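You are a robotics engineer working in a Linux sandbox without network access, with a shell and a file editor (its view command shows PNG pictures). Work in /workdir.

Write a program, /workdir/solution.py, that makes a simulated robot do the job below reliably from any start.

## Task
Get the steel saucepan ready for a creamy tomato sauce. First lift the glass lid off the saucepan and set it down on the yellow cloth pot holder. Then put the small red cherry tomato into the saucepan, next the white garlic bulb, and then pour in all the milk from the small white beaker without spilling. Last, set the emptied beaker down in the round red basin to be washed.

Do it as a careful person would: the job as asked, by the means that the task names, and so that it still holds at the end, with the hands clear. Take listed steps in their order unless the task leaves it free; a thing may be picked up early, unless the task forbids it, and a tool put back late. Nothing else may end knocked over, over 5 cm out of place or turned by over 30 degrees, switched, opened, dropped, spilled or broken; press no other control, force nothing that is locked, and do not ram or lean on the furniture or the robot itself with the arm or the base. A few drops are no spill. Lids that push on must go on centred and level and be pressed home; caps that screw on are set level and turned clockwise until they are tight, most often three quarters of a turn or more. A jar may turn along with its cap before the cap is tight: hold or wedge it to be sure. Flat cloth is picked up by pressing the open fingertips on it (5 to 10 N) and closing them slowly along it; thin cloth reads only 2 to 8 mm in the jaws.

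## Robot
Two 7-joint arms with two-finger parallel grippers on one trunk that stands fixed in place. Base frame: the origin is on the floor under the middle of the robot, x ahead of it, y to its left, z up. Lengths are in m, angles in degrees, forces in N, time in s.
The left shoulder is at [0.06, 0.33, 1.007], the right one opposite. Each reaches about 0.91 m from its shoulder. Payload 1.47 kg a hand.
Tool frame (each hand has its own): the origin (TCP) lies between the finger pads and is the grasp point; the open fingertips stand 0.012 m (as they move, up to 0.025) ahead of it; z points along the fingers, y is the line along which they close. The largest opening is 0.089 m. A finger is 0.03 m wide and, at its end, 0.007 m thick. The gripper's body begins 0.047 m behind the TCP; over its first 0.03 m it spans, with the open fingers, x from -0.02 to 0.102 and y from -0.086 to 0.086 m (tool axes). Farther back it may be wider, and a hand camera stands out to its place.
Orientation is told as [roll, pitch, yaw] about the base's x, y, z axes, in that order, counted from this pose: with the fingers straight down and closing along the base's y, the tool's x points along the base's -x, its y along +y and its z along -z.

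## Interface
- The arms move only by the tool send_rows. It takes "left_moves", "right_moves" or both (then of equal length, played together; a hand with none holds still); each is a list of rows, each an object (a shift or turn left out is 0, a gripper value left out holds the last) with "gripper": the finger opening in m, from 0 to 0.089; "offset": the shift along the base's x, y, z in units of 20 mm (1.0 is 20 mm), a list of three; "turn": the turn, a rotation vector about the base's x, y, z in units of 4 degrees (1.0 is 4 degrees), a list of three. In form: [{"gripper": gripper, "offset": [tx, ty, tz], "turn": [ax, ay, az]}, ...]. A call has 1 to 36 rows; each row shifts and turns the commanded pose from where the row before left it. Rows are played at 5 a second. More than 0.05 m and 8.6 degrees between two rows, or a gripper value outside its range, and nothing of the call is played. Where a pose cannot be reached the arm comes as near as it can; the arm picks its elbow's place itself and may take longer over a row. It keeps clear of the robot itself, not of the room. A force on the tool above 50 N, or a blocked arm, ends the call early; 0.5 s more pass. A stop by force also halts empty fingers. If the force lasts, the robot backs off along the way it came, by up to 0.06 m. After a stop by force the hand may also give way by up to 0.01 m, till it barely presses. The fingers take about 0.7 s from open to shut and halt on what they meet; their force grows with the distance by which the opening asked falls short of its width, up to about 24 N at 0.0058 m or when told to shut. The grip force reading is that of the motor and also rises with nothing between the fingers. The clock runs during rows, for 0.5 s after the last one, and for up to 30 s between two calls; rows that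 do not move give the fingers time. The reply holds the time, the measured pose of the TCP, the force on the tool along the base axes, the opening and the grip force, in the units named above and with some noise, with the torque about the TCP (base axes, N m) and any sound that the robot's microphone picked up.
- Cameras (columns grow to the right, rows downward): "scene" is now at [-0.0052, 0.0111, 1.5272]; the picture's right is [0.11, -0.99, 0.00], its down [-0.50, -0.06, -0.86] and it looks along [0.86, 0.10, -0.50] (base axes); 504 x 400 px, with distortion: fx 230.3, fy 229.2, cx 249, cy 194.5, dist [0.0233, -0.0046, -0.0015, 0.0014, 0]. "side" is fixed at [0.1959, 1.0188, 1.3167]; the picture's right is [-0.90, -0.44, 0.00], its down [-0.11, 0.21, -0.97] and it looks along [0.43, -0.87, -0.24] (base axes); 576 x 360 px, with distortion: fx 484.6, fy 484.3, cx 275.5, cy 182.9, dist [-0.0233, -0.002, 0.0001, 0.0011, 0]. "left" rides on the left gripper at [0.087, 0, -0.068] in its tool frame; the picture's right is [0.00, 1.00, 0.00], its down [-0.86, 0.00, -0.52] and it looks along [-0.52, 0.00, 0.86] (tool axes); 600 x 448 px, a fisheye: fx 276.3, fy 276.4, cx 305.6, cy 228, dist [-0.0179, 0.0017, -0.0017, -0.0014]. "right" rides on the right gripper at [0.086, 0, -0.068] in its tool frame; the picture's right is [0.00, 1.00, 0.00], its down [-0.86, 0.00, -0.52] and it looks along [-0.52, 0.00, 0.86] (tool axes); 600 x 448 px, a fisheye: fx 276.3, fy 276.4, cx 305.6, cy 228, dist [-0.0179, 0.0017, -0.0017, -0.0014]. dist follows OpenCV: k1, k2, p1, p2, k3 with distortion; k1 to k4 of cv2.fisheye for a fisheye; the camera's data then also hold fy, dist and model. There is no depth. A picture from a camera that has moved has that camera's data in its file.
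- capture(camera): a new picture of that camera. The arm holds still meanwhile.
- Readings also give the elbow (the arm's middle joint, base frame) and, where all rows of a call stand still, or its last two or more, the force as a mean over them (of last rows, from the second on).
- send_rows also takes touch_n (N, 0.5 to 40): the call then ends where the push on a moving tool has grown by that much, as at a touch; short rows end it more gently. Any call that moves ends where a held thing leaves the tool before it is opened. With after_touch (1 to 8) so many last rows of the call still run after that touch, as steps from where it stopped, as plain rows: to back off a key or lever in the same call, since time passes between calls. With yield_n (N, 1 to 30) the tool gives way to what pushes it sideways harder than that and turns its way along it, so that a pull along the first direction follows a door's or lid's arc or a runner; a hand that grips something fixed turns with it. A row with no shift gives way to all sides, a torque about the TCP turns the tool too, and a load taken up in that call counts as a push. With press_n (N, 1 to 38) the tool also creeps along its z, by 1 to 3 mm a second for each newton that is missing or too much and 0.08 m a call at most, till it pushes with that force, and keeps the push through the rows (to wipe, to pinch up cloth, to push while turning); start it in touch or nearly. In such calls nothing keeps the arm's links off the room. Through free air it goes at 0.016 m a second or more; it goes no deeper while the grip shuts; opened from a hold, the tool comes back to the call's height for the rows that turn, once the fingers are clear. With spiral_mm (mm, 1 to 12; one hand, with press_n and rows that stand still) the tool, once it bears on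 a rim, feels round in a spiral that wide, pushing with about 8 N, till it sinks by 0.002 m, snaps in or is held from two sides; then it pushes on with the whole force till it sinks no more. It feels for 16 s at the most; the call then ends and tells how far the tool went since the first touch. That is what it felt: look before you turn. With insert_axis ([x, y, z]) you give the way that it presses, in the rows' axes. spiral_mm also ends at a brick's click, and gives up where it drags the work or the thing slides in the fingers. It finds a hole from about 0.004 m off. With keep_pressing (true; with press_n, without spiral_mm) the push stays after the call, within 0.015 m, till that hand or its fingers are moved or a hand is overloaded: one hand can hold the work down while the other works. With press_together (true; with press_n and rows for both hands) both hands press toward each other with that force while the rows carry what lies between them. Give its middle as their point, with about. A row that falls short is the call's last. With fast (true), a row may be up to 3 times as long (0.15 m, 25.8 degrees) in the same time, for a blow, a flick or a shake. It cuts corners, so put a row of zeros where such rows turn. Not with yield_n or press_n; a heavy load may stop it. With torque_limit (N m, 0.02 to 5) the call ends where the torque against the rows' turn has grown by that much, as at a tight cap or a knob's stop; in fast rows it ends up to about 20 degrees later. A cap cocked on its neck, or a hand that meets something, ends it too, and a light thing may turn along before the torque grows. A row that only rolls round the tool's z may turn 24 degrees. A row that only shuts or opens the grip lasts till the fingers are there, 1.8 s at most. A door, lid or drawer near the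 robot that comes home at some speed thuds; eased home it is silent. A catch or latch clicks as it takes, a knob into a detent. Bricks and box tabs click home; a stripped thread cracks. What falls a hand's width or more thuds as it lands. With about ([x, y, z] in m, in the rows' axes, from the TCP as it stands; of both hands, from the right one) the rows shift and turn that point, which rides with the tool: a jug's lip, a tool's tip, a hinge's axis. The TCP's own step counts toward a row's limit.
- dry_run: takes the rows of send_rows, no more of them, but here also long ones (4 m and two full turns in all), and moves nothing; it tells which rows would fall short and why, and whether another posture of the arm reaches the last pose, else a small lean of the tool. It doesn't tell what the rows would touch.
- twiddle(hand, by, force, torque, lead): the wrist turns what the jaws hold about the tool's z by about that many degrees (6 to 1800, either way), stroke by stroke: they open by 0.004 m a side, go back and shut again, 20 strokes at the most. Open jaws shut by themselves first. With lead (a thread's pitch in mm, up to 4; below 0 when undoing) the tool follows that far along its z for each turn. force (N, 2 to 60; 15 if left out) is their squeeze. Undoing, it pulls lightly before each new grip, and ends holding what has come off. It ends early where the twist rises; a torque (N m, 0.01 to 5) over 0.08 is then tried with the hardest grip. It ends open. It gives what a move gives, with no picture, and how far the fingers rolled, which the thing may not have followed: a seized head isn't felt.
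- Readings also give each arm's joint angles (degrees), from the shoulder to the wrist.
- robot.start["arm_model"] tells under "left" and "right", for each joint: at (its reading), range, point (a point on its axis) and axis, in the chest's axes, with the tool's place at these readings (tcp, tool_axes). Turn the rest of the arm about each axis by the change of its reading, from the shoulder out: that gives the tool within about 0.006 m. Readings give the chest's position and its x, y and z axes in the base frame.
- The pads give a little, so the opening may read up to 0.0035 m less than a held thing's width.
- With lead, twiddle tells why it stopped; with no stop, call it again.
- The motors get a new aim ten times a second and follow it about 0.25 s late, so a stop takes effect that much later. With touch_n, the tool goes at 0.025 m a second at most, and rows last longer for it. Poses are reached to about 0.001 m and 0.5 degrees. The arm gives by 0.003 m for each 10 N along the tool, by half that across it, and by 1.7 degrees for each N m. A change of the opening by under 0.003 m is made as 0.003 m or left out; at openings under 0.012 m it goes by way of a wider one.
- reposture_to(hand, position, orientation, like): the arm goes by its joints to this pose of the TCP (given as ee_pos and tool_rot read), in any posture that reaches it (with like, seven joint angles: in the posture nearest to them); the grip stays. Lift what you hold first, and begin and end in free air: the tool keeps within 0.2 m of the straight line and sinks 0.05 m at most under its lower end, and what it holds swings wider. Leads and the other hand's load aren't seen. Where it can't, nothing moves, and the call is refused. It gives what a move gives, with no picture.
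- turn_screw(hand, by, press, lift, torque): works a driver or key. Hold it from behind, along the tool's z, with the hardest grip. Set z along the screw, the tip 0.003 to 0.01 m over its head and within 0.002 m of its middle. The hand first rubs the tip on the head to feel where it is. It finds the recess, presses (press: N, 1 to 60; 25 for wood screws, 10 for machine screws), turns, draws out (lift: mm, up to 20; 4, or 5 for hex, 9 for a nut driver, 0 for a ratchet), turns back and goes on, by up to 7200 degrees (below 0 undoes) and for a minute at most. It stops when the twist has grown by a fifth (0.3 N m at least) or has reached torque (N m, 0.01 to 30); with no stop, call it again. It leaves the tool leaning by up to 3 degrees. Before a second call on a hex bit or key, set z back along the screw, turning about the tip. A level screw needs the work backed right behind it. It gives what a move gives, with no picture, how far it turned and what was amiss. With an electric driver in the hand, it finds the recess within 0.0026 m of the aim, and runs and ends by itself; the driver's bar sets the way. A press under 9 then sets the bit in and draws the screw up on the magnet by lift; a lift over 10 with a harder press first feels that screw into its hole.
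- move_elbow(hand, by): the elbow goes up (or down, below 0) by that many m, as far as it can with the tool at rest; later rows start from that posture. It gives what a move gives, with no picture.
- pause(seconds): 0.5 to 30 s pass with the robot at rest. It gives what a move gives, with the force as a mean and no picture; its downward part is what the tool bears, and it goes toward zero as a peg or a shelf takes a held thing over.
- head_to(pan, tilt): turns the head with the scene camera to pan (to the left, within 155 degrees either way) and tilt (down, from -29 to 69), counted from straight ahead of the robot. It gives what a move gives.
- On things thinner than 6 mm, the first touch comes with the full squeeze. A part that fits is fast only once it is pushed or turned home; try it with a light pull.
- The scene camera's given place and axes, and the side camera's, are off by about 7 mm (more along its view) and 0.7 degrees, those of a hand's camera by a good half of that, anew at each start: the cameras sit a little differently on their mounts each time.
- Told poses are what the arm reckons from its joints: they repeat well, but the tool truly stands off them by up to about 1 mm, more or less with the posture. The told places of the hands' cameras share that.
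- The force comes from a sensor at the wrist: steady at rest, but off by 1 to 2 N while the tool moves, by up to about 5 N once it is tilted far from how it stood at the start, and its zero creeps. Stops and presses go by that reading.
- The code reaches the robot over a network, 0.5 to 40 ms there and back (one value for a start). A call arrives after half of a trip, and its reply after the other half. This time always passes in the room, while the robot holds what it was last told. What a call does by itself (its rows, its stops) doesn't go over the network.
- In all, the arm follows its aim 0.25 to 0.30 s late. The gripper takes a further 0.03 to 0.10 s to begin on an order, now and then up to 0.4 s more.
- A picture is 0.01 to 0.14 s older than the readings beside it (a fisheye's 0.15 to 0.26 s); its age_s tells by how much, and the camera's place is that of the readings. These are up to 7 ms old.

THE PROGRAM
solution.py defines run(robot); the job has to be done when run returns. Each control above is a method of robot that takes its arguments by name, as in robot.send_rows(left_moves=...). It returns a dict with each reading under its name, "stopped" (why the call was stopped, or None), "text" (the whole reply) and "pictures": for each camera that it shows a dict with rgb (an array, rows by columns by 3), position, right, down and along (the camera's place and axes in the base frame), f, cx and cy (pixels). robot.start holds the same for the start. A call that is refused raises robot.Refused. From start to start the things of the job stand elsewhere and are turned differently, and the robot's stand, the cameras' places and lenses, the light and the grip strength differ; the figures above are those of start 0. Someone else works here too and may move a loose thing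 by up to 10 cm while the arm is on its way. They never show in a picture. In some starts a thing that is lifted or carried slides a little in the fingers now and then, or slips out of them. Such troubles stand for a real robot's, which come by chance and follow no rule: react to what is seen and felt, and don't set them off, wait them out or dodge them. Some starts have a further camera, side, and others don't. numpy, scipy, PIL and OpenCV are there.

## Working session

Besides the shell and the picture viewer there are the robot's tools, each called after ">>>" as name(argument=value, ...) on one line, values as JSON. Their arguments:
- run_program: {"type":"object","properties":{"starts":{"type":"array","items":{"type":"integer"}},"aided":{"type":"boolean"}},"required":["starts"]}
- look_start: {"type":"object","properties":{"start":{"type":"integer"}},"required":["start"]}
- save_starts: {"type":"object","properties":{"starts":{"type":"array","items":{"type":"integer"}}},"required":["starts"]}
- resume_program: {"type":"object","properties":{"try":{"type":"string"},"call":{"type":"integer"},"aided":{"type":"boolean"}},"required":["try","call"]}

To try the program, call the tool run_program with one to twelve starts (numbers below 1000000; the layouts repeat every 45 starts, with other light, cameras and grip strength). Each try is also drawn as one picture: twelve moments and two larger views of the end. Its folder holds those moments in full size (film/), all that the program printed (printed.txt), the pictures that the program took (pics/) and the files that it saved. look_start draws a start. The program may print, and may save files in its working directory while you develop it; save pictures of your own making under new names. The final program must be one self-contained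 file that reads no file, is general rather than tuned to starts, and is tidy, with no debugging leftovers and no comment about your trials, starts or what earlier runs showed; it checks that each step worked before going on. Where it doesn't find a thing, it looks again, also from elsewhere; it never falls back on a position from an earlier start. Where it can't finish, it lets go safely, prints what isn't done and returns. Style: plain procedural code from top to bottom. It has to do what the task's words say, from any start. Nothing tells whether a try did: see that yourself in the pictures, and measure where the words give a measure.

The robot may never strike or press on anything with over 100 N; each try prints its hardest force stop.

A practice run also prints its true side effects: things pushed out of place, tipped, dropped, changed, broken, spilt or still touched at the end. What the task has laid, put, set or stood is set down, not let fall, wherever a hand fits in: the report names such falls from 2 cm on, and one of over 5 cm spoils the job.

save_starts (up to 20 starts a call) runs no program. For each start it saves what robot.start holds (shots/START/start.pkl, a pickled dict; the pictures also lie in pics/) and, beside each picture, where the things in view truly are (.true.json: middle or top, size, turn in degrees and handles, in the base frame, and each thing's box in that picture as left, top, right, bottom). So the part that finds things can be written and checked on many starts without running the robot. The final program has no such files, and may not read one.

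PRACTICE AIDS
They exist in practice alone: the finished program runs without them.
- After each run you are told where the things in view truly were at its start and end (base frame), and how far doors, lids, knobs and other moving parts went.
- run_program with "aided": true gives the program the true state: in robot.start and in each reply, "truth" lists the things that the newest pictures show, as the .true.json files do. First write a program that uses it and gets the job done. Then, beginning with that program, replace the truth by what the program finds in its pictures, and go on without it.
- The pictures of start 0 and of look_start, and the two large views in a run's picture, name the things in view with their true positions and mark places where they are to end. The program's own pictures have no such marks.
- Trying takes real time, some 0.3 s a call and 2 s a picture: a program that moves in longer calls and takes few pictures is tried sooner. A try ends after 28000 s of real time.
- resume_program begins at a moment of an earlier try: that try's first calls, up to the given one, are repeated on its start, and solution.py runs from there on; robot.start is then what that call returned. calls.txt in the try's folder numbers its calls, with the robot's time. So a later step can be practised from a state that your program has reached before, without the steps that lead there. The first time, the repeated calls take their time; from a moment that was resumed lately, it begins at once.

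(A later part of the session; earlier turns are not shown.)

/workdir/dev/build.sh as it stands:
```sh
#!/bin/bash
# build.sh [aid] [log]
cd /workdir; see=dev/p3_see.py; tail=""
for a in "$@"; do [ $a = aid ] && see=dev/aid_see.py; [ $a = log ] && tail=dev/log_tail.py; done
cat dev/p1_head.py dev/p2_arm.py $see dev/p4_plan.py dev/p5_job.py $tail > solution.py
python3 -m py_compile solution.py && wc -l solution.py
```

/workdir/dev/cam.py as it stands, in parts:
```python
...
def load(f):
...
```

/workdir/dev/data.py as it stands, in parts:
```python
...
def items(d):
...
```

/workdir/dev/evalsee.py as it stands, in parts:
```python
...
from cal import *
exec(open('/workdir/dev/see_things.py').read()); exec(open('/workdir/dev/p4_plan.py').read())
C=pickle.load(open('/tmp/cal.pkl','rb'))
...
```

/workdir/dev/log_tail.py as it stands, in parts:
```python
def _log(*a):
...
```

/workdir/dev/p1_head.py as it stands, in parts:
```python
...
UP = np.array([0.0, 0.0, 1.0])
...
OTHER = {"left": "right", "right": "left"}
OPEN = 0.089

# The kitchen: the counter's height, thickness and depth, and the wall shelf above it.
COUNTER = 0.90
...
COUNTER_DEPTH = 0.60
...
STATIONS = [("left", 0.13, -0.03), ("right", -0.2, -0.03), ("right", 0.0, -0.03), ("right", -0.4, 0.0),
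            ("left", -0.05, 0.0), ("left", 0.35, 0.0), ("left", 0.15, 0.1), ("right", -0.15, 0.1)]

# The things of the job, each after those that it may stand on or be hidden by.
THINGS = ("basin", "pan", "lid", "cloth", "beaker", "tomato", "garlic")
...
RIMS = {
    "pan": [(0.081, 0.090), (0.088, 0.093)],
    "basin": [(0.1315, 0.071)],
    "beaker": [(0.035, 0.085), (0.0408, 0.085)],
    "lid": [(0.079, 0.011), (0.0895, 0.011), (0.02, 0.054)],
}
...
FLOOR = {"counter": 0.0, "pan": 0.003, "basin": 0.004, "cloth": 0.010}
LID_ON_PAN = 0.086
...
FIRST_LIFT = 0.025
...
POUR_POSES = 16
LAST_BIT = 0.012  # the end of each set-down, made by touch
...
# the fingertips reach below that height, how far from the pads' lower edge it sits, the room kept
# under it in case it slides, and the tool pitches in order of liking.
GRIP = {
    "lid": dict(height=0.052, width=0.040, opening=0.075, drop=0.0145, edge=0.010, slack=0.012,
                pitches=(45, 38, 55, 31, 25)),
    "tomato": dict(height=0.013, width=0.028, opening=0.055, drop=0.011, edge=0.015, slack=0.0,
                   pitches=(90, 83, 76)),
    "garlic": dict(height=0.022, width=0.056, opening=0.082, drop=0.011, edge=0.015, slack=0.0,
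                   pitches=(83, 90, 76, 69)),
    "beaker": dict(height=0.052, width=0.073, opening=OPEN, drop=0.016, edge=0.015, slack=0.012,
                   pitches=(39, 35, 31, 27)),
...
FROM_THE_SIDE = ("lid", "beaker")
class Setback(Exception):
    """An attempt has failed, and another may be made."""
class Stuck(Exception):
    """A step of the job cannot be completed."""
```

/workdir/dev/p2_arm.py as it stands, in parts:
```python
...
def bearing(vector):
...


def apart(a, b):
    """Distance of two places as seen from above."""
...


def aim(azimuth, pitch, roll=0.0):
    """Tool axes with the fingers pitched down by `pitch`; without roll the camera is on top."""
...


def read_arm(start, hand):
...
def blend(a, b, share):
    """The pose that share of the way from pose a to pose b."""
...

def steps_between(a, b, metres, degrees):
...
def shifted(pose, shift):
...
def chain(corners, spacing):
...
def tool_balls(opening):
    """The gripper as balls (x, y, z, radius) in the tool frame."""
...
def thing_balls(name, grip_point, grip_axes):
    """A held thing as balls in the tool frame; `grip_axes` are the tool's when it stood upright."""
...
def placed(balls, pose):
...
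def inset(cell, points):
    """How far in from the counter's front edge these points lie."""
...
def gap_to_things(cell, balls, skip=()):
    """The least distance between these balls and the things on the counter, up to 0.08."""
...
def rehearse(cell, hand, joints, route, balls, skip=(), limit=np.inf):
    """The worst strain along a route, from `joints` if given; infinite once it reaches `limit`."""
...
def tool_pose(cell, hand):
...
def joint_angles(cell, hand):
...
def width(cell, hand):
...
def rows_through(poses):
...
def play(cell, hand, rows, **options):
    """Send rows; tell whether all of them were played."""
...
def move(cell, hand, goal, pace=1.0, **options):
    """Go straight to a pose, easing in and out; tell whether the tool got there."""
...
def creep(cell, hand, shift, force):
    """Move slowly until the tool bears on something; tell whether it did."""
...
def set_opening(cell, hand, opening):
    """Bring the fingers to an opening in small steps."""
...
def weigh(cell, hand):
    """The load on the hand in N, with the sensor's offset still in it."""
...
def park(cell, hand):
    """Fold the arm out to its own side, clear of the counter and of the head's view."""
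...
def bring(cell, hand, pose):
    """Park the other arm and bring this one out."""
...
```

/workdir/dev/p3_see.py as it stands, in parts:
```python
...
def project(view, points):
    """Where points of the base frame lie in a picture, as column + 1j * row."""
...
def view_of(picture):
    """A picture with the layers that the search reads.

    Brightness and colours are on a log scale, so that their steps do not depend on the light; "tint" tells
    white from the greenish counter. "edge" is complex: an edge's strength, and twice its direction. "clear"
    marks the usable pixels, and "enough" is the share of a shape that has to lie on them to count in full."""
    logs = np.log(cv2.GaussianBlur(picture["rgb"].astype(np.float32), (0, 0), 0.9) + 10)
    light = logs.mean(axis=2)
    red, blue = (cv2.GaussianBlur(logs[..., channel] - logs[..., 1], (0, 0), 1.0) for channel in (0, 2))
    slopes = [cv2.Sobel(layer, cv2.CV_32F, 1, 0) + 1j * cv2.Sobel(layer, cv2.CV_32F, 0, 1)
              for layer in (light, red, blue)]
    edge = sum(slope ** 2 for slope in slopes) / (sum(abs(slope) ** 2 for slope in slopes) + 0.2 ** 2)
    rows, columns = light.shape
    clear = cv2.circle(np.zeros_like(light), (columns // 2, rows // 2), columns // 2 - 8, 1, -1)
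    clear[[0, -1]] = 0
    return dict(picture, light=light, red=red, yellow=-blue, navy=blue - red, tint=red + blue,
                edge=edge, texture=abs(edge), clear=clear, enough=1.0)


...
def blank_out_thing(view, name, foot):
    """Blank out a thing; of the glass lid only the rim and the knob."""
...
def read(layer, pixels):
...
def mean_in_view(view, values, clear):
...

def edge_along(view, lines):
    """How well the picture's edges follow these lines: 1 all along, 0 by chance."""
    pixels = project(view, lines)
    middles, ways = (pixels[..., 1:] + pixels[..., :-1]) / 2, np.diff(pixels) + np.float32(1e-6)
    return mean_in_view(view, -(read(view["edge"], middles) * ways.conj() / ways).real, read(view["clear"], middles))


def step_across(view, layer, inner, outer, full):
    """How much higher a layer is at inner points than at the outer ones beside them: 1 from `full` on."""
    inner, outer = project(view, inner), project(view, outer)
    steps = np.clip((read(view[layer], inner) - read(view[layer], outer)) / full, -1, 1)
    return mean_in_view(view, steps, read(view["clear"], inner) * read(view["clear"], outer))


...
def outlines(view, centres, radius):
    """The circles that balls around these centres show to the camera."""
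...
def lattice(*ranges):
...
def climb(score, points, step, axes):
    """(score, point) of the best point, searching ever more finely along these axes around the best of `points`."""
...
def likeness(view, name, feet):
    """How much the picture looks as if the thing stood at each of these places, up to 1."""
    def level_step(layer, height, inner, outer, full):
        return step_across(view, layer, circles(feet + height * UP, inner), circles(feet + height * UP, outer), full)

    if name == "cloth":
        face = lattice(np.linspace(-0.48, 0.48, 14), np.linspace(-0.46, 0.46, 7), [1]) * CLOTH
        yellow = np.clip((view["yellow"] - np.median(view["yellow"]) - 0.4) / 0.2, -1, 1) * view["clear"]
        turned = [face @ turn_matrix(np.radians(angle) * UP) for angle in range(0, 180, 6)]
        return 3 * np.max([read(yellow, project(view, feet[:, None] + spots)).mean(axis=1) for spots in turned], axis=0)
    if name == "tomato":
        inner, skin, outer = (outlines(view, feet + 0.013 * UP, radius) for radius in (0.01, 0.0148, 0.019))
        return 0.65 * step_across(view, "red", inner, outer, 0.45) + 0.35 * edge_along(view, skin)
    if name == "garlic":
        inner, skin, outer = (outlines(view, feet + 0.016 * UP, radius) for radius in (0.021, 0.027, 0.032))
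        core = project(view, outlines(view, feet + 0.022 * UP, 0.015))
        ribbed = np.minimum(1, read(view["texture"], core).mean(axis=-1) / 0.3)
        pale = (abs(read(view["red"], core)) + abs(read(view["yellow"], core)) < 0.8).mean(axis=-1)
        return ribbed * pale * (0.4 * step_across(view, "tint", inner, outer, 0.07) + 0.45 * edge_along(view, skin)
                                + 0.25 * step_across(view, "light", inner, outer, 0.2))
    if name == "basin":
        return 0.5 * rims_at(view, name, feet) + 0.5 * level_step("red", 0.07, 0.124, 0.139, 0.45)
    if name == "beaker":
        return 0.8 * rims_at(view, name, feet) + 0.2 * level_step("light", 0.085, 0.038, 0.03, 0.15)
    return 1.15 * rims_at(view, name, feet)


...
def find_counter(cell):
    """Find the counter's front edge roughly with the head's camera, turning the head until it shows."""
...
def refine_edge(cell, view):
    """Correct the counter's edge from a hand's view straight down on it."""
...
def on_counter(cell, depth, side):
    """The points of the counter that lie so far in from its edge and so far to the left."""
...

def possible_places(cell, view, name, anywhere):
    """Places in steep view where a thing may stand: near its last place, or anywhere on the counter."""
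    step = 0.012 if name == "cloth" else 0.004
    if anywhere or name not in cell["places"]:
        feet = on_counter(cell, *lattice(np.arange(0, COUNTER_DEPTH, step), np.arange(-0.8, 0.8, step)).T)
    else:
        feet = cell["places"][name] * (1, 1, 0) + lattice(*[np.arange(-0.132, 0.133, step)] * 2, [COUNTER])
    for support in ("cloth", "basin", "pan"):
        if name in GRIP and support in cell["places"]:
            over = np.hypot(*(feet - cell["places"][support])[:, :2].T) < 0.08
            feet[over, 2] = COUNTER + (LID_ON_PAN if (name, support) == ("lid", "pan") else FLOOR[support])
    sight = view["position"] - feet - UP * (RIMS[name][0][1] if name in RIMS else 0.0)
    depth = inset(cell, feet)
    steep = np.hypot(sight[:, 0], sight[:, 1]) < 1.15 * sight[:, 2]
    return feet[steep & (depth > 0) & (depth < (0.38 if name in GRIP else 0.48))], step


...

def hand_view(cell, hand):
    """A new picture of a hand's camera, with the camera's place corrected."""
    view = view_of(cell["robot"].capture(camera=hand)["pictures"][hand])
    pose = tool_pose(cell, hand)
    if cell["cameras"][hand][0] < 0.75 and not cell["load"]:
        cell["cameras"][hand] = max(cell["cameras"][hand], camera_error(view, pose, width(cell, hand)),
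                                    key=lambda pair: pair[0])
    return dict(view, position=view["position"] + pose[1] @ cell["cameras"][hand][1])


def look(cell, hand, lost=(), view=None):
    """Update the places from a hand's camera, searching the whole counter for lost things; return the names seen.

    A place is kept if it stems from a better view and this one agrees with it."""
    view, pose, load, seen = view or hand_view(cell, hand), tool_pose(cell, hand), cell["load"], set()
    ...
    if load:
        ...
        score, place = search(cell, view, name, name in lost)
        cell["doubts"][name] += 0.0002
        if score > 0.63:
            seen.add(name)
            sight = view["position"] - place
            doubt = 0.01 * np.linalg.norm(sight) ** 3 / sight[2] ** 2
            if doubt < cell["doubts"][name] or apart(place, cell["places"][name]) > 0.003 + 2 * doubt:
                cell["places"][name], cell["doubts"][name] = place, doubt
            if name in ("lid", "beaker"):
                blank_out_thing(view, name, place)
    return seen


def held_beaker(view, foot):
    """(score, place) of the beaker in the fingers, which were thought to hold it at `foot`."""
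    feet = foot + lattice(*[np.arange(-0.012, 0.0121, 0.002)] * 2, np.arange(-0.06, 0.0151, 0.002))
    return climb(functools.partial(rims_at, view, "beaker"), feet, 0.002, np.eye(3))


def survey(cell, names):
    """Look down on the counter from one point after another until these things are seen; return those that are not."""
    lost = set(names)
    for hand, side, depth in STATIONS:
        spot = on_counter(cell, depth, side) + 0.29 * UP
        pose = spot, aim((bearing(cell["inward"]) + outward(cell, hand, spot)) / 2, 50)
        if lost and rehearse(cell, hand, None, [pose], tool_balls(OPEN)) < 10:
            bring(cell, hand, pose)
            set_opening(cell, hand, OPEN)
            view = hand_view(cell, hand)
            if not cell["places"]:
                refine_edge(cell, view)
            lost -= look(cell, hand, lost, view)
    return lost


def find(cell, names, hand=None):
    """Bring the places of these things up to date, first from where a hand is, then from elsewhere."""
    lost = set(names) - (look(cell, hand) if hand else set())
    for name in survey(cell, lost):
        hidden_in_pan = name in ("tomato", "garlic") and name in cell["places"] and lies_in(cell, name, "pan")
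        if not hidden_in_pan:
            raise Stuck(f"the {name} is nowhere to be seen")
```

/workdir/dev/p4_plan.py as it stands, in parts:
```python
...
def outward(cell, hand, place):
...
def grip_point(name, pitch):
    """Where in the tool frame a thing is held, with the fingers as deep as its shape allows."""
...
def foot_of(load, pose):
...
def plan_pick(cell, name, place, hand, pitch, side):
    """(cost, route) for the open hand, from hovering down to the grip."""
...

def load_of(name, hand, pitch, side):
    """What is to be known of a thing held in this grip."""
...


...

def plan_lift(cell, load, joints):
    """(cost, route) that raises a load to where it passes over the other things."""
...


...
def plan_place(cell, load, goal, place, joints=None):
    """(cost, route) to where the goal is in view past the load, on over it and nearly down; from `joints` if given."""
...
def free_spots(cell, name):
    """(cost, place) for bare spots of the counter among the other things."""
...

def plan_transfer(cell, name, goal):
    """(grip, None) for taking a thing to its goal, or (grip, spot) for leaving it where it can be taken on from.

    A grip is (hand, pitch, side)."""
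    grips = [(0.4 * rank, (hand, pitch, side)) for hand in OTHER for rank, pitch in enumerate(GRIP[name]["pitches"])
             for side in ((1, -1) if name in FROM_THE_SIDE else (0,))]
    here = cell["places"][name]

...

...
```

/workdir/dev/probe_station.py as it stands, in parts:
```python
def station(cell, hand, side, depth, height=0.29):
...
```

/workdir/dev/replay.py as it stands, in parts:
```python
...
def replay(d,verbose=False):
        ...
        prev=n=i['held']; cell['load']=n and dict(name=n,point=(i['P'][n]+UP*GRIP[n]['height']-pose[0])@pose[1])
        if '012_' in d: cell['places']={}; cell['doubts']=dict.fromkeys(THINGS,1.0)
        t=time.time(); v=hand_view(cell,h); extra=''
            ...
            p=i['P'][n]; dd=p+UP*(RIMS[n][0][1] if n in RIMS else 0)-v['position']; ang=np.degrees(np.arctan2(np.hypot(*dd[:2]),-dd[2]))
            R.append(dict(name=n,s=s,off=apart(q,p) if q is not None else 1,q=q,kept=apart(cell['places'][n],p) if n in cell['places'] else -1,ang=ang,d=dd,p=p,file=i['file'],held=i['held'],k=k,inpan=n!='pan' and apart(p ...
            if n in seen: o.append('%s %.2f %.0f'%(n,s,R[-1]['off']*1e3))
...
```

```bash
cd /workdir; python3 - <<'EOF'
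p='dev/p3_see.py'; s=open(p).read()
a=s.index('        inner, skin, outer = (outlines(view, feet + 0.016'); b=s.index('    if name == "basin":')
s=s[:a]+'''        inner, *lobes, outer = (outlines(view, feet + 0.016 * UP, radius)
                                for radius in (0.021, 0.0245, 0.026, 0.0275, 0.029, 0.032))
        matches, clear = edge_matches(view, np.array(lobes))
        core = project(view, outlines(view, feet + 0.022 * UP, 0.015))
        pale = (abs(read(view["red"], core)) + abs(read(view["yellow"], core)) < 0.8).mean(axis=-1)
        bright = np.clip(read(view["light"], core).mean(axis=-1), -0.3, 0.3)
        return pale * (1.6 * mean_in_view(view, matches.max(axis=0), clear[-1]) + 0.4 * bright
                       + 0.65 * step_across(view, "tint", inner, outer, 0.07)) - 0.92
'''+s[b:]
a=s.index('def edge_along'); b=s.index('def step_across')
s=s[:a]+'''def edge_matches(view, lines):
    """For each stretch of these lines, how well the picture's edge follows it (-1 to 1) and whether it is in view."""
    pixels = project(view, lines)
    middles, ways = (pixels[..., 1:] + pixels[..., :-1]) / 2, np.diff(pixels) + np.float32(1e-6)
    return -(read(view["edge"], middles) * ways.conj() / ways).real, read(view["clear"], middles)


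def edge_along(view, lines):
    return mean_in_view(view, *edge_matches(view, lines))


'''+s[b:]
s=s.replace('''    light = logs.mean(axis=2)
    red, blue = (cv2.GaussianBlur(logs[..., channel] - logs[..., 1], (0, 0), 1.0) for channel in (0, 2))
''','''    red, blue = (cv2.GaussianBlur(logs[..., channel] - logs[..., 1], (0, 0), 1.0) for channel in (0, 2))
    light, red, blue = (layer - np.median(layer) for layer in (logs.mean(axis=2), red, blue))
''')
s=s.replace('''tint=red + blue,
                edge=edge, texture=abs(edge), clear=clear, enough=1.0)''','''tint=red + blue,
                edge=edge, clear=clear, enough=1.0)''')
s=s.replace('(view["yellow"] - np.median(view["yellow"]) - 0.4) / 0.2','(view["yellow"] - 0.4) / 0.2')
open(p,'w').write(s)
p='dev/replay.py'; s=open(p).read()
s=s.replace('''        if '012_' in d: cell['places']={}''','''        for m in ('tomato','garlic','beaker','lid'):
            if m in cell['places'] and m in i['listed'] and apart(cell['places'][m],i['P'][m])>.05 and m!=n: cell['places'][m]=i['P'][m]+np.r_[rng.normal(0,.002,2),0]; cell['doubts'][m]=1.0
        if '012_' in d: cell['places']={}''').replace("cam=cell['cameras'][h][0])","cam=cell['cameras'][h][0],listed=n in i['listed'])")
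open(p,'w').write(s)
EOF
(time (python3 dev/replay.py 0 & python3 dev/replay.py 1; wait)) 2>&1 | tail -3; python3 dev/evalrp.py 0 | tail -n +31
python3 - <<'EOF'
import pickle,numpy as np
R=pickle.load(open('/tmp/rp0.pkl','rb'))+pickle.load(open('/tmp/rp1.pkl','rb'))
for n in ("basin","pan","cloth","lid","beaker","tomato","garlic"):
    a=[r for r in R if r['name']==n and '012_' in r['file']]
    t=np.sort([r['s'] for r in a if r['off']<.03 and r['ang']<47]); f=np.sort([r['s'] for r in a if r['off']>=.03])[::-1]
    print(n,len(t),'true low',t[:8].round(2),'med %.2f'%np.median(t),'false',f[:6].round(2))
EOF
```

```text
real	4m46.933s
user	8m27.354s
sys	0m21.460s
== basin seen 121 err med 3.2 p90 8.5 max 20.7 kept med 6.0 p90 11.5 max 20.7 FP 0 top false sub-thr [0.32 0.28 0.28 0.28 0.28]
   misses 0
== pan seen 173 err med 2.6 p90 5.6 max 9.3 kept med 2.3 p90 5.0 max 884.4 FP 1 top false sub-thr [0.62 0.62 0.62 0.61 0.61]
   FP 0.64 off 884 ang 66 held None 012_start101/024_right.png
   misses 0
== cloth seen 141 err med 6.4 p90 11.7 max 27.1 kept med 5.5 p90 9.4 max 77.5 FP 2 top false sub-thr [0.51 0.38 0.31 0.25 0.24]
   FP 0.67 off 78 ang 55 held None 009_start22/145_right.png
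   FP 1.12 off 59 ang 53 held None 012_start104/013_left.png
   misses 6
== lid seen 164 err med 1.8 p90 3.8 max 6.3 kept med 1.5 p90 3.1 max 6.3 FP 0 top false sub-thr [0.54 0.5  0.5  0.49 0.49]
   misses 0
== beaker seen 137 err med 1.5 p90 3.3 max 9.1 kept med 2.3 p90 3.0 max 9.1 FP 0 top false sub-thr [0.61 0.57 0.56 0.56 0.55]
   misses 26
== tomato seen 195 err med 2.2 p90 4.9 max 26.1 kept med 2.4 p90 3.7 max 42.4 FP 0 top false sub-thr [0.58 0.56 0.56 0.55 0.54]
   misses 43
== garlic seen 179 err med 3.0 p90 6.3 max 16.0 kept med 3.9 p90 6.3 max 48.2 FP 1 top false sub-thr [0.52 0.51 0.41 0.4  0.38]
   FP 0.67 off 39 ang 44 held beaker 011_start42/158_right.png
   misses 37
basin 44 true low [0.92 0.93 0.93 0.94 0.94 0.94 0.94 0.94] med 0.96 false [0.32 0.28 0.28 0.27 0.26 0.26]
pan 51 true low [0.69 0.75 0.75 0.79 0.79 0.8  0.8  0.81] med 0.86 false [0.64 0.62 0.62 0.62 0.61 0.61]
cloth 45 true low [2.61 2.61 2.62 2.63 2.64 2.65 2.65 2.67] med 2.87 false [1.12 0.25 0.   0.   0.   0.  ]
lid 50 true low [0.71 0.72 0.73 0.77 0.82 0.82 0.82 0.82] med 0.89 false [0.54 0.5  0.49 0.49 0.48 0.47]
beaker 47 true low [0.17 0.27 0.5  0.63 0.68 0.69 0.74 0.75] med 0.83 false [0.61 0.57 0.56 0.56 0.55 0.54]
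tomato 46 true low [0.68 0.72 0.78 0.83 0.87 0.89 0.9  0.9 ] med 0.95 false [0.54 0.52 0.49 0.49 0.47 0.47]
garlic 52 true low [-0.63  0.45  0.52  0.56  0.61  0.61  0.64  0.71] med 1.00 false [0.51 0.4  0.32 0.32 0.31 0.29]
```

```bash
cd /workdir; python3 dev/showmiss.py "(r['name']!='cloth' and r['s']>.63 and r['off']>.011 and r['name']!='basin') or (r['name']=='basin' and r['s']>.63 and r['off']>.014) or (r['s']<.72 and r['reach']<.1 and r['ang']<49 and not r['held'] and r['name']!='cloth')" q
```

```text
17
```

View /tmp/a.png

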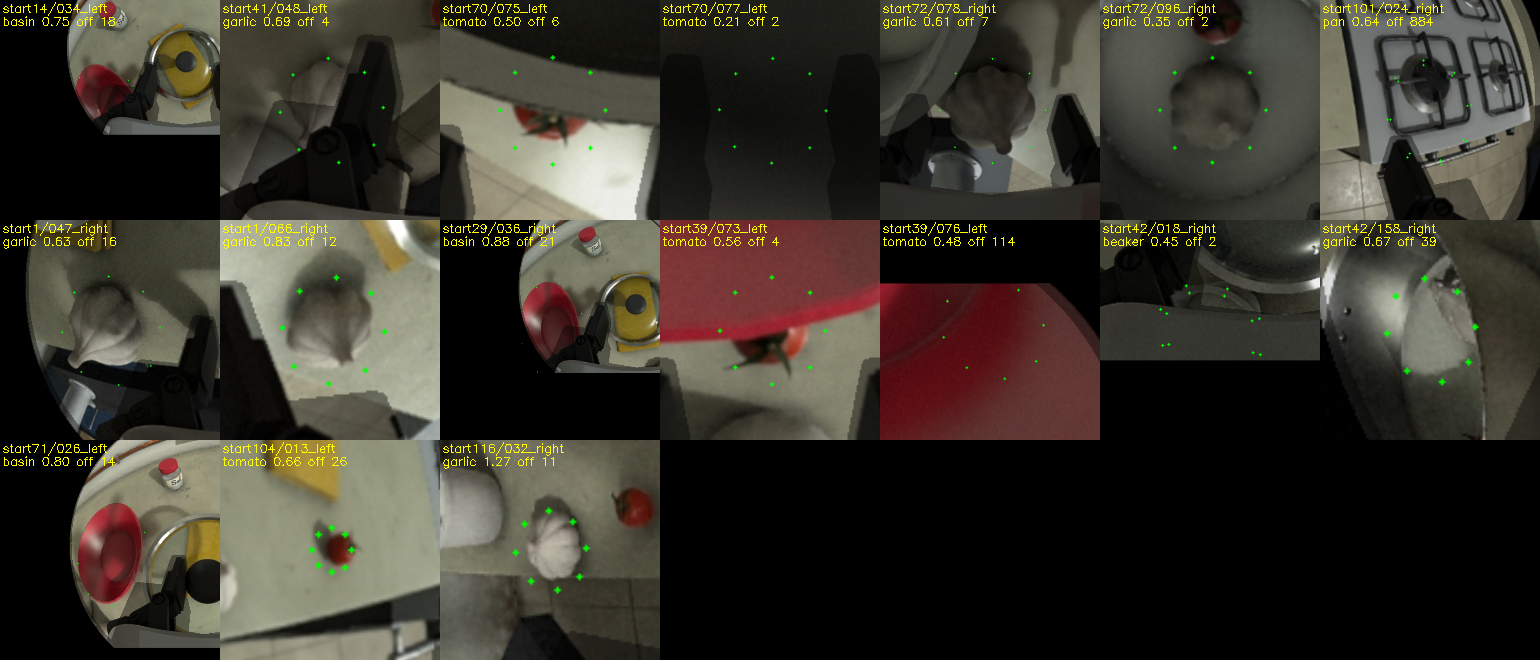

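```bash
cd /workdir; python3 - <<'EOF'
p='dev/p3_see.py'; s=open(p).read()
a=s.index('def possible_places'); b=s.index('def hand_view')
s=s[:a]+'''def slant(view, name, feet):
    """How far from straight down the camera looks at a thing in these places, as a tangent."""
    sight = view["position"] - feet - UP * (RIMS[name][0][1] if name in RIMS else 0.0)
    return np.hypot(sight[..., 0], sight[..., 1]) / np.maximum(sight[..., 2], 1e-3)


def possible_places(cell, view, name, anywhere):
    """Places in steep view where a thing may stand: near its last place, or anywhere on the counter."""
    step = 0.012 if name == "cloth" else 0.004
    if anywhere or name not in cell["places"]:
        feet = on_counter(cell, *lattice(np.arange(0, COUNTER_DEPTH, step), np.arange(-0.8, 0.8, step)).T)
    else:
        feet = cell["places"][name] * (1, 1, 0) + lattice(*[np.arange(-0.132, 0.133, step)] * 2, [COUNTER])
    for support in ("cloth", "basin", "pan"):
        if name in GRIP and support in cell["places"]:
            over = np.hypot(*(feet - cell["places"][support])[:, :2].T) < 0.08
            feet[over, 2] = COUNTER + (LID_ON_PAN if (name, support) == ("lid", "pan") else FLOOR[support])
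    depth = inset(cell, feet)
    return feet[(slant(view, name, feet) < 1.27) & (depth > 0) & (depth < (0.48 if name == "basin" else 0.38))], step


def search(cell, view, name, anywhere):
    """(score, place) of the best match for a thing. Where it was before, it may be half hidden and a poorer match."""
    def score(feet):
        moved = np.hypot(*(feet - cell["places"].get(name, np.inf))[:, :2].T)
        credit = np.interp(moved, [0.0, 0.0149, 0.015, 0.12, 0.15], [0.17, 0.125, 0.0, 0.0, -0.05])
        return likeness(dict(view, enough=np.where(moved < 0.015, 0.4, 0.8)), name, feet) + credit

    feet, step = possible_places(cell, view, name, anywhere)
    if len(feet):
        best, place = climb(score, feet, step, np.eye(3)[:2])
        if slant(view, name, place) < 1.15:
            return best, place
    return 0.0, None


'''+s[b:]
a=s.index('        cell["doubts"][name] += 0.0002'); b=s.index('def held_beaker')
s=s[:a]+'''        cell["doubts"][name] += 0.0002
        if score > 0.63:
            sight = view["position"] - place
            doubt = 0.01 * np.linalg.norm(sight) ** 3 / sight[2] ** 2
            if doubt < cell["doubts"][name] or apart(place, cell["places"][name]) > 0.003 + 2 * doubt:
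                cell["places"][name], cell["doubts"][name] = place, doubt
        if score > 0.5 and name in cell["places"] and apart(place, cell["places"][name]) < 0.015:
            seen.add(name)
            if name in ("lid", "beaker"):
                blank_out_thing(view, name, place)
    return seen


def is_hidden(cell, hand, name):
    """Whether another thing stands between a hand's camera and this one."""
    tcp, tool = tool_pose(cell, hand)
    ray = chain([tcp + tool @ HAND_CAMERA, cell["places"][name] + UP * GRIP[name]["height"]], 0.005)
    return gap_to_things(cell, np.column_stack([ray, np.zeros(len(ray))]), [name]) < 0.012


'''+s[b:]
s=s.replace('''            if doubt < cell["doubts"][name] or apart(place, cell["places"][name]) > 0.003 + 2 * doubt:''','''            if doubt < cell["doubts"][name] or apart(place, cell["places"][name]) > min(0.003 + 2 * doubt, 0.0149):''')
a=s.index('def survey(')
s=s[:a]+'''def survey(cell, names):
    """Look down on the counter from one point after another until these things are seen; return those that are not."""
    lost = set(names)
    last_places = [cell["places"][name] for name in lost if name in cell["places"]]
    stations = [(hand, on_counter(cell, depth, side) + STATION_HEIGHT * UP) for hand, side, depth in STATIONS]
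    stations.sort(key=lambda station: sum(apart(station[1], place) for place in last_places))
    for hand, spot in stations:
        pose = spot, aim((bearing(cell["inward"]) + outward(cell, hand, spot)) / 2, 50)
        if lost and rehearse(cell, hand, None, [pose], tool_balls(OPEN)) < 10:
            bring(cell, hand, pose)
            set_opening(cell, hand, OPEN)
            view = hand_view(cell, hand)
            if not cell["places"]:
                refine_edge(cell, view)
            lost -= look(cell, hand, lost, view)
    return lost


def find(cell, names, hand=None):
    """Bring the places of these things up to date, first from where a hand is, then from elsewhere."""
    lost = set(names) - (look(cell, hand) if hand else set())
    for name in survey(cell, lost):
        deep_in_pan = name in ("tomato", "garlic") and {name, "pan"} <= set(cell["places"]) and lies_in(cell, name, "pan")
        if not deep_in_pan:
            raise Stuck(f"the {name} is nowhere to be seen")
'''
open(p,'w').write(s)

p='dev/p1_head.py'; s=open(p).read()
s=s.replace('OPEN = 0.089\n','OPEN = 0.089\nHAND_CAMERA = np.array([0.087, 0.0, -0.068])\n')
s=s.replace('("right", -0.15, 0.1)]\n','("right", -0.15, 0.1)]\nSTATION_HEIGHT = 0.29\n')
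s=s.replace('''# under it in case it slides, and the tool pitches in order of liking.''','''# under it in case it slides, the height it travels at, and the tool pitches in order of liking.''')
s=s.replace('edge=0.010, slack=0.012,','edge=0.010, slack=0.012, travel=0.132,').replace('slack=0.0,','slack=0.0, travel=0.12,').replace('edge=0.015, slack=0.012,','edge=0.015, slack=0.012, travel=0.147,')
open(p,'w').write(s)

p='dev/p4_plan.py'; s=open(p).read()
a=s.index('def load_of'); b=s.index('def plan_lift')
s=s[:a]+'''def load_of(name, hand, pitch, side, slide=0.0):
    """What is to be known of a thing that is held in this grip and has slid down in it by `slide`."""
    axes = aim(0, pitch)
    point = grip_point(name, pitch) - slide * axes[2]
    balls = np.vstack([tool_balls(GRIP[name]["width"] + 0.008), thing_balls(name, point, axes)])
    return dict(name=name, hand=hand, pitch=pitch, side=side, point=point, upright=axes[2], balls=balls,
                slide=slide, slack=GRIP[name]["slack"])


def travel_height(name):
    return COUNTER + GRIP[name]["travel"]


'''+s[b:]
s=s.replace('''    grips = [(0.4 * rank, (hand, pitch, side)) for hand in OTHER for rank, pitch in enumerate(GRIP[name]["pitches"])
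             for side in ((1, -1) if name in FROM_THE_SIDE else (0,))]
''','''    grips = [(0.4 * rank + 1.5 * failed.count((hand, pitch, side)), (hand, pitch, side))
             for hand in OTHER for rank, pitch in enumerate(GRIP[name]["pitches"])
             for side in ((1, -1) if name in FROM_THE_SIDE else (0,))]
''').replace('def plan_transfer(cell, name, goal):','def plan_transfer(cell, name, goal, failed=()):').replace('A grip is (hand, pitch, side)."""','A grip is (hand, pitch, side); those that have failed are liked less."""')
open(p,'w').write(s)
EOF
cat > dev/p5_job.py <<'EOF'


# ---------------------------------------------------------------- handling things

def is_empty(cell, hand):
    return cell["now"][hand + "_grip_force"] < 1.2 or width(cell, hand) < 0.004


def close_on(cell, hand, name):
    """Shut the fingers on a thing, on the soft tomato only until they bear lightly; tell whether they hold it."""
    for opening in (0.0262, 0.0252, 0.024, 0.022) if name == "tomato" else (0.0,):
        set_opening(cell, hand, GRIP[name]["width"] + 0.007)
        play(cell, hand, [{"gripper": opening}] + [{}] * 4)
        if cell["now"][hand + "_grip_force"] > 3.2:
            break
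    return not is_empty(cell, hand) and abs(width(cell, hand) - GRIP[name]["width"]) < 0.008


def back_off(cell, hand, distance=0.05):
    """Draw the open hand back along its fingers, then up to where it overlooks the things."""
    pose = tool_pose(cell, hand)
    if pose[0][2] < COUNTER + 0.155:
        if distance:
            pose = shifted(pose, -distance * pose[1][:, 2])
            move(cell, hand, pose, pace=0.6)
        move(cell, hand, shifted(pose, UP * max(0.03, COUNTER + 0.16 - pose[0][2])))


def let_go(cell, height):
    """Open the fingers, note the load's place at this height above the counter, and clear the hand away."""
    load, cell["load"] = cell["load"], None
    name, hand = load["name"], load["hand"]
    cell["places"][name] = foot_of(load, tool_pose(cell, hand)) * (1, 1, 0) + UP * (COUNTER + height)
    cell["doubts"][name] = np.inf
    in_pan = not load["side"] and lies_in(cell, name, "pan")
    set_opening(cell, hand, min(OPEN, GRIP[name]["width"] + (0.009 if in_pan else 0.025)))
    back_off(cell, hand, 0.0 if in_pan else 0.05)


def check_hold(cell):
    """Raise Setback if the load has left the fingers."""
    load = cell["load"]
    if is_empty(cell, load["hand"]):
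        let_go(cell, 0.0)
        raise Setback(f"the {load['name']} slipped out")


def check_seat(cell, view):
    """Note how far the beaker has slid down in the fingers; raise Setback if that is too far to pour."""
    load = cell["load"]
    foot = foot_of(load, tool_pose(cell, load["hand"])) + load["slide"] * UP
    score, place = held_beaker(view, foot)
    if score > 0.5 and foot[2] - place[2] < 0.016:
        load.update(load_of("beaker", load["hand"], load["pitch"], load["side"], max(0.0, foot[2] - place[2])))
    else:
        load["slack"] = 0.045
        if not cell["poured"]:
            raise Setback("the beaker sits badly in the fingers")


def carry(cell, route, pace=0.6, **options):
    """Follow a route with the load; tell whether it got through."""
    for pose in route:
        arrived = move(cell, cell["load"]["hand"], pose, pace, **options)
        check_hold(cell)
        if not arrived:
            return False
    return True


def reach_for(cell, name, grip):
    """Bring the open fingers around a thing, looking before each leg of the way."""
    hand, place, balls = grip[0], cell["places"][name], tool_balls(GRIP[name]["opening"])
    route = plan_pick(cell, name, place, *grip)[1]
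    bring(cell, hand, route[0])
    set_opening(cell, hand, GRIP[name]["opening"])
    for pose, touch in (route[1], 8), (route[2], 5), (route[2], 5):
        seen = name in look(cell, hand) or is_hidden(cell, hand, name)
        pose = shifted(pose, cell["places"][name] - place)
        if not seen or np.linalg.norm(cell["places"][name] - place) > 0.02:
            trouble = f"the {name} is not where it was"
        elif min(gap_to_things(cell, placed(balls, blend(tool_pose(cell, hand), pose, share)), [name])
                 for share in (0.25, 0.5, 0.75, 1.0)) < 0:
            trouble = f"something stands in the way to the {name}"
        elif not move(cell, hand, pose, 0.6, touch_n=touch):
            trouble = f"the hand met something on its way to the {name}"
        else:
            continue
        back_off(cell, hand)
        raise Setback(trouble)


def pick_up(cell, name, grip):
    """Grip a thing, weigh it and lift it clear of the others."""
    hand = grip[0]
    reach_for(cell, name, grip)
    tare = weigh(cell, hand)
    if not close_on(cell, hand, name):
        set_opening(cell, hand, GRIP[name]["opening"])
        back_off(cell, hand)
        raise Setback(f"the fingers missed the {name}")
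    load = cell["load"] = load_of(name, *grip)
    carry(cell, [shifted(tool_pose(cell, hand), FIRST_LIFT * UP)], pace=0.4)
    load["weight"] = weigh(cell, hand) - tare
    route = plan_lift(cell, load, joint_angles(cell, hand))[1]
    if route is None or not carry(cell, route):
        raise Setback(f"the {name} cannot be lifted there")
    if name == "beaker":
        check_seat(cell, hand_view(cell, hand))


def come_to(cell, goal, plan, last):
    """Carry the load along plan(joints), all but its `last` poses, until the goal is seen where it was planned for.

    Return those last poses."""
    load = cell["load"]
    hand = load["hand"]
    for _ in range(4):
        place, slide = cell["places"][goal], load["slide"]
        route = plan(joint_angles(cell, hand))[1]
        if route is None or not carry(cell, route[:-last]):
            break
        view = hand_view(cell, hand)
        if load["name"] == "beaker":
            check_seat(cell, view)
        if goal not in look(cell, hand, view=view):
            raise Setback(f"the {goal} is not where it was")
        shift = cell["places"][goal] - place
        if np.linalg.norm(shift) < 0.012 and abs(load["slide"] - slide) < 0.005:
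            return [shifted(pose, shift) for pose in route[-last:]]
    raise Setback(f"the {load['name']} cannot be brought to the {goal}")


def set_down(cell, route, goal):
    """Lower the load along a route until it is felt to stand, and let go."""
    load = cell["load"]
    name, hand = load["name"], load["hand"]
    if not carry(cell, route[:-1]):
        raise Setback(f"the hand did not get through with the {name}")
    touched = not carry(cell, route[-1:], pace=0.5, touch_n=5) or creep(cell, hand, -UP * (LAST_BIT + 0.018), 3)
    check_hold(cell)
    if not touched or tool_pose(cell, hand)[0][2] > route[-1][0][2] + 0.008 + load["slack"]:
        carry(cell, route[-2:-1])
        raise Setback(f"the {name} did not come to stand on the {goal}")
    let_go(cell, FLOOR[goal])


def put_aside(cell, spot):
    """Set the load down on the counter, at `spot` or else on a bare spot near it."""
    load = cell["load"]
    spots = sorted(free_spots(cell, load["name"]), key=lambda pair: pair[0] + apart(pair[1], spot) / 0.1)
    for place in [spot] + [place for _, place in spots[:20]]:
        route = plan_place(cell, load, "counter", place, joint_angles(cell, load["hand"]))[1]
        try:
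            if route:
                set_down(cell, route, "counter")
        except Setback as setback:
            print(f"Trying again: {setback}.")
        if not cell["load"]:
            return
    raise Stuck(f"there is no room to set the {load['name']} down")


def pour(cell):
    """Empty the held beaker into the pan; tip it a second time if it still weighs too much."""
    load = cell["load"]
    hand = load["hand"]
    route = come_to(cell, "pan", functools.partial(plan_pour, cell, load), POUR_POSES)
    upright, before = tool_pose(cell, hand), weigh(cell, hand)
    poses = [blend(a, b, share) for a, b in zip(route, route[1:]) for share in np.arange(5) / 5] + route[-1:]
    for _ in range(2):
        tipped = carry(cell, route[:1]) and play(cell, hand, rows_through(poses) + [{}] * 15)
        cell["poured"] |= tipped
        check_hold(cell)
        reached = int(np.argmin([steps_between(pose, tool_pose(cell, hand), 0.002, 0.5) for pose in poses]))
        play(cell, hand, rows_through([tool_pose(cell, hand)] + poses[reached::-2]))
        carry(cell, [upright])
        if tipped and load["weight"] - before + weigh(cell, hand) < 0.9:
            return
    if not cell["poured"]:
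        raise Setback("the beaker could not be tipped all the way")


# ---------------------------------------------------------------- the job

def lies_in(cell, name, goal):
    room = {"cloth": 0.03, "pan": 0.075, "basin": 0.06}[goal]
    return apart(cell["places"][name], cell["places"][goal]) < room


def transfer(cell, name, goal):
    """Take a thing to its goal, the beaker by way of the pan, until a picture shows it there."""
    failed = []
    for _ in range(10):
        grip, spot = plan_transfer(cell, name, goal, failed)
        in_doubt = [name]
        try:
            pick_up(cell, name, grip)
            if spot is not None:
                put_aside(cell, spot)
            else:
                if name == "beaker" and not cell["poured"]:
                    pour(cell)
                set_down(cell, come_to(cell, goal, lambda joints: plan_place(
                    cell, cell["load"], goal, cell["places"][goal], joints), 2), goal)
        except Setback as setback:
            print(f"Trying again: {setback}.")
            failed.append(grip)
            if cell["load"]:
                put_aside(cell, cell["places"][name])
                in_doubt += [goal, "pan"]
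        find(cell, in_doubt, grip[0])
        if lies_in(cell, name, goal) and (name != "beaker" or cell["poured"]):
            return
    raise Stuck(f"the {name} does not get to the {goal}")


def run(robot):
    cell = dict(robot=robot, now=robot.start, arms={hand: read_arm(robot.start, hand) for hand in OTHER},
                cameras=dict.fromkeys(OTHER, (0.5, np.zeros(3))), places={}, doubts=dict.fromkeys(THINGS, np.inf),
                parked=set(), load=None, poured=False)
    steps = list(STEPS)
    try:
        find_counter(cell)
        for hand in OTHER:
            park(cell, hand)
        find(cell, THINGS)
        while steps:
            transfer(cell, *steps[0])
            steps.pop(0)
    except (Stuck, robot.Refused) as trouble:
        undone = [f"the {name} to the {goal}" for name, goal in steps] + ([] if cell["poured"] else ["the milk"])
        print(f"Giving up: {trouble}. Not done: {', '.join(undone)}.")
    try:
        if cell["load"]:
            put_aside(cell, cell["places"][cell["load"]["name"]])
        for hand in OTHER:
            park(cell, hand)
    except (Stuck, robot.Refused) as trouble:
        print(f"The hands are not cleared away: {trouble}.")
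EOF
python3 - <<'EOF'
p='/workdir/dev/p1_head.py'; s=open(p).read()
s=s.replace('''# The things of the job, each''','''# The job's steps as (thing, goal); the beaker is emptied into the pan on its way.
STEPS = [("lid", "cloth"), ("tomato", "pan"), ("garlic", "pan"), ("beaker", "basin")]

# The things of the job, each''')
open(p,'w').write(s)
EOF
cat dev/planbench.py
```

```text
import sys,json,glob,pickle,time,numpy as np
src=''.join(open('dev/'+f).read() for f in ['p1_head.py','p2_arm.py','p4_plan.py']); exec(src)
N={'saucepan lid':'lid','yellow pot holder':'cloth','cherry tomato':'tomato','garlic bulb':'garlic','milk jug':'beaker','enamel basin':'basin'}
def mkcell(s):
    T={}
    for f in glob.glob(f'shots/{s}/pics/*.true.json'):
        for t in json.load(open(f))['things']: T[t['name']]=t
    st=pickle.load(open(f'shots/{s}/start.pkl','rb'))
    P={N[n]:np.array(t['centre'][:2]+[0.9]) for n,t in T.items() if n in N}
    P['pan']=P['lid'].copy(); P['lid'][2]=0.986
    inw=heading(T['saucepan']['yaw']-90)
    return dict(arms={h:read_arm(st,h) for h in OTHER},places=P,inward=inw,edge=P['pan']@inw-0.165,now=st,poured=False)
def disturb(c,n,rng):
    P=c['places']; R={'lid':.09,'pan':.09,'basin':.13,'cloth':.1,'beaker':.04,'garlic':.03,'tomato':.015}
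    for _ in range(100):
        d=heading(rng.uniform(0,360))*rng.uniform(.05,.1); q=P[n]+d
        if inset(c,q)>min(R[n],.08)+.005 and all(apart(q,P[o])>R[n]+R[o]+.005 for o in P if o!=n and apart(P[o],P[n])>.02):
            for o in [o for o in P if apart(P[o],P[n])<.02]: P[o]=P[o]+d
            return '%s%s'%(n,np.round(d[:2],2))
if __name__=='__main__':
  for s in (map(int,sys.argv[1:]) if sys.argv[1:] else range(45)):
    c=mkcell(s%45);P=c['places'];t=time.time();o=[]
    if s>=45:
        rng=np.random.default_rng(s); o.append(str(disturb(c,rng.choice(['tomato','garlic','beaker','beaker','basin','cloth','pan']),rng)))
    for n,g in [('lid','cloth'),('tomato','pan'),('garlic','pan'),('beaker','basin')]:
      for k in range(4):
        try: grip,spot=plan_transfer(c,n,g)
        except Stuck as e: o.append('STUCK '+n); break
        h,p,side=grip
        c1,rt=plan_pick(c,n,P[n],*grip); l=load_of(n,*grip); arm=c['arms'][h]
        q=posture(arm,rt[0]); sg=[]
        def follow(q,rt):
            for a,b in zip([forward(arm,q)[0]]+rt,rt):
                m=steps_between(a,b,.02,10)
                for i in range(1,m+1):
                    q=inverse(arm,q,blend(a,b,i/m)); (tcp,_),pts,ax=forward(arm,q); sg.append(np.linalg.svd(np.vstack([np.cross(ax,tcp-pts).T/0.3,ax.T]))[1][-1])
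            return q
        q=follow(q,rt+[shifted(rt[-1],.025*UP)]); txt='%s %s%d%s %.0f'%(n[:3],h[0],p,' +-'[side].strip(),c1)
        c1,rt=plan_lift(c,l,q)
        if not rt: o.append(txt+' NOLIFT'); break
        q=follow(q,rt); txt+='/%.0f'%c1
        if n=='beaker' and not c['poured'] and spot is None:
            c3,rt=plan_pour(c,l,q); txt+=' pour %.0f'%c3
            if rt: q=follow(q,rt+rt[::-1]); c['poured']=True; txt+=' s%.0f'%(100*min(sg))
        c2,rt=plan_place(c,l,g if spot is None else 'counter',P[g] if spot is None else spot,q); txt+=' %s %.0f'%('>' if spot is None else 'RELAY',c2)
        if rt is None: o.append(txt+' NOROUTE'); break
        follow(q,rt); txt+=' s%.0f'%(100*min(sg))
        if n=='beaker': txt+=' g%.0f'%(1e3*gap_to_things(c,placed(l['balls'],shifted(rt[-1],-UP*LAST_BIT)),[n]))
        P[n]=foot_of(l,rt[-1])-UP*LAST_BIT; o.append(txt)
        if spot is None: break
    print(s,' | '.join(o),'%.0fs'%(time.time()-t),flush=True)
```

```bash
cd /workdir; python3 - <<'EOF'
p='dev/p3_see.py'; s=open(p).read()
a=s.index('        cell["doubts"][name] += 0.0002'); b=s.index('def is_hidden')
s=s[:a]+'''        cell["doubts"][name] += 0.0002
        if score > 0.63 or (score > 0.5 and name in cell["places"] and apart(place, cell["places"][name]) < 0.015):
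            seen.add(name)
            sight = view["position"] - place
            doubt = (0.01 if score > 0.75 else 0.02) * np.linalg.norm(sight) ** 3 / sight[2] ** 2
            if doubt < cell["doubts"][name] or apart(place, cell["places"][name]) > 0.003 + 2 * doubt:
                cell["places"][name], cell["doubts"][name] = place, doubt
            if name in ("lid", "beaker"):
                blank_out_thing(view, name, place)
    return seen


'''+s[b:]
open(p,'w').write(s)
p='dev/log_tail.py'; s=open(p).read()
s+='''
_look=look; _search=search; _scores={}
def search(cell,view,name,anywhere):
    r=_search(cell,view,name,anywhere); _scores[name]=r[0]; return r
def look(cell,hand,lost=(),view=None):
    _scores.clear(); seen=_look(cell,hand,lost,view)
    _log('   look',hand,sorted(lost),'cam %.2f'%cell['cameras'][hand][0],' | '.join('%s %.2f%s'%(n,s,np.round(cell['places'][n],3).tolist() if n in seen else '') for n,s in _scores.items() if s>.3))
    return seen
_held=held_beaker
def held_beaker(view,foot):
    r=_held(view,foot); _log('   seat %.2f'%r[0],np.round((r[1]-foot)*1e3)); return r
_pt=plan_transfer
def plan_transfer(cell,*a):
    r=_pt(cell,*a); _log('   plan',a,r,'edge %.3f az %.1f'%(cell['edge'],bearing(cell['inward']))); return r
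def print(*a,**k):
    import builtins; builtins.print(*a,**k)
    if 'file' not in k: _log('   PRINT',*a)
'''
open(p,'w').write(s)
EOF
sed -i 's/@inw-0.165/@inw-0.170/' dev/planbench.py; dev/build.sh log; (python3 dev/planbench.py > /tmp/pb.txt 2>&1 &)
```

```text
1229 solution.py
```

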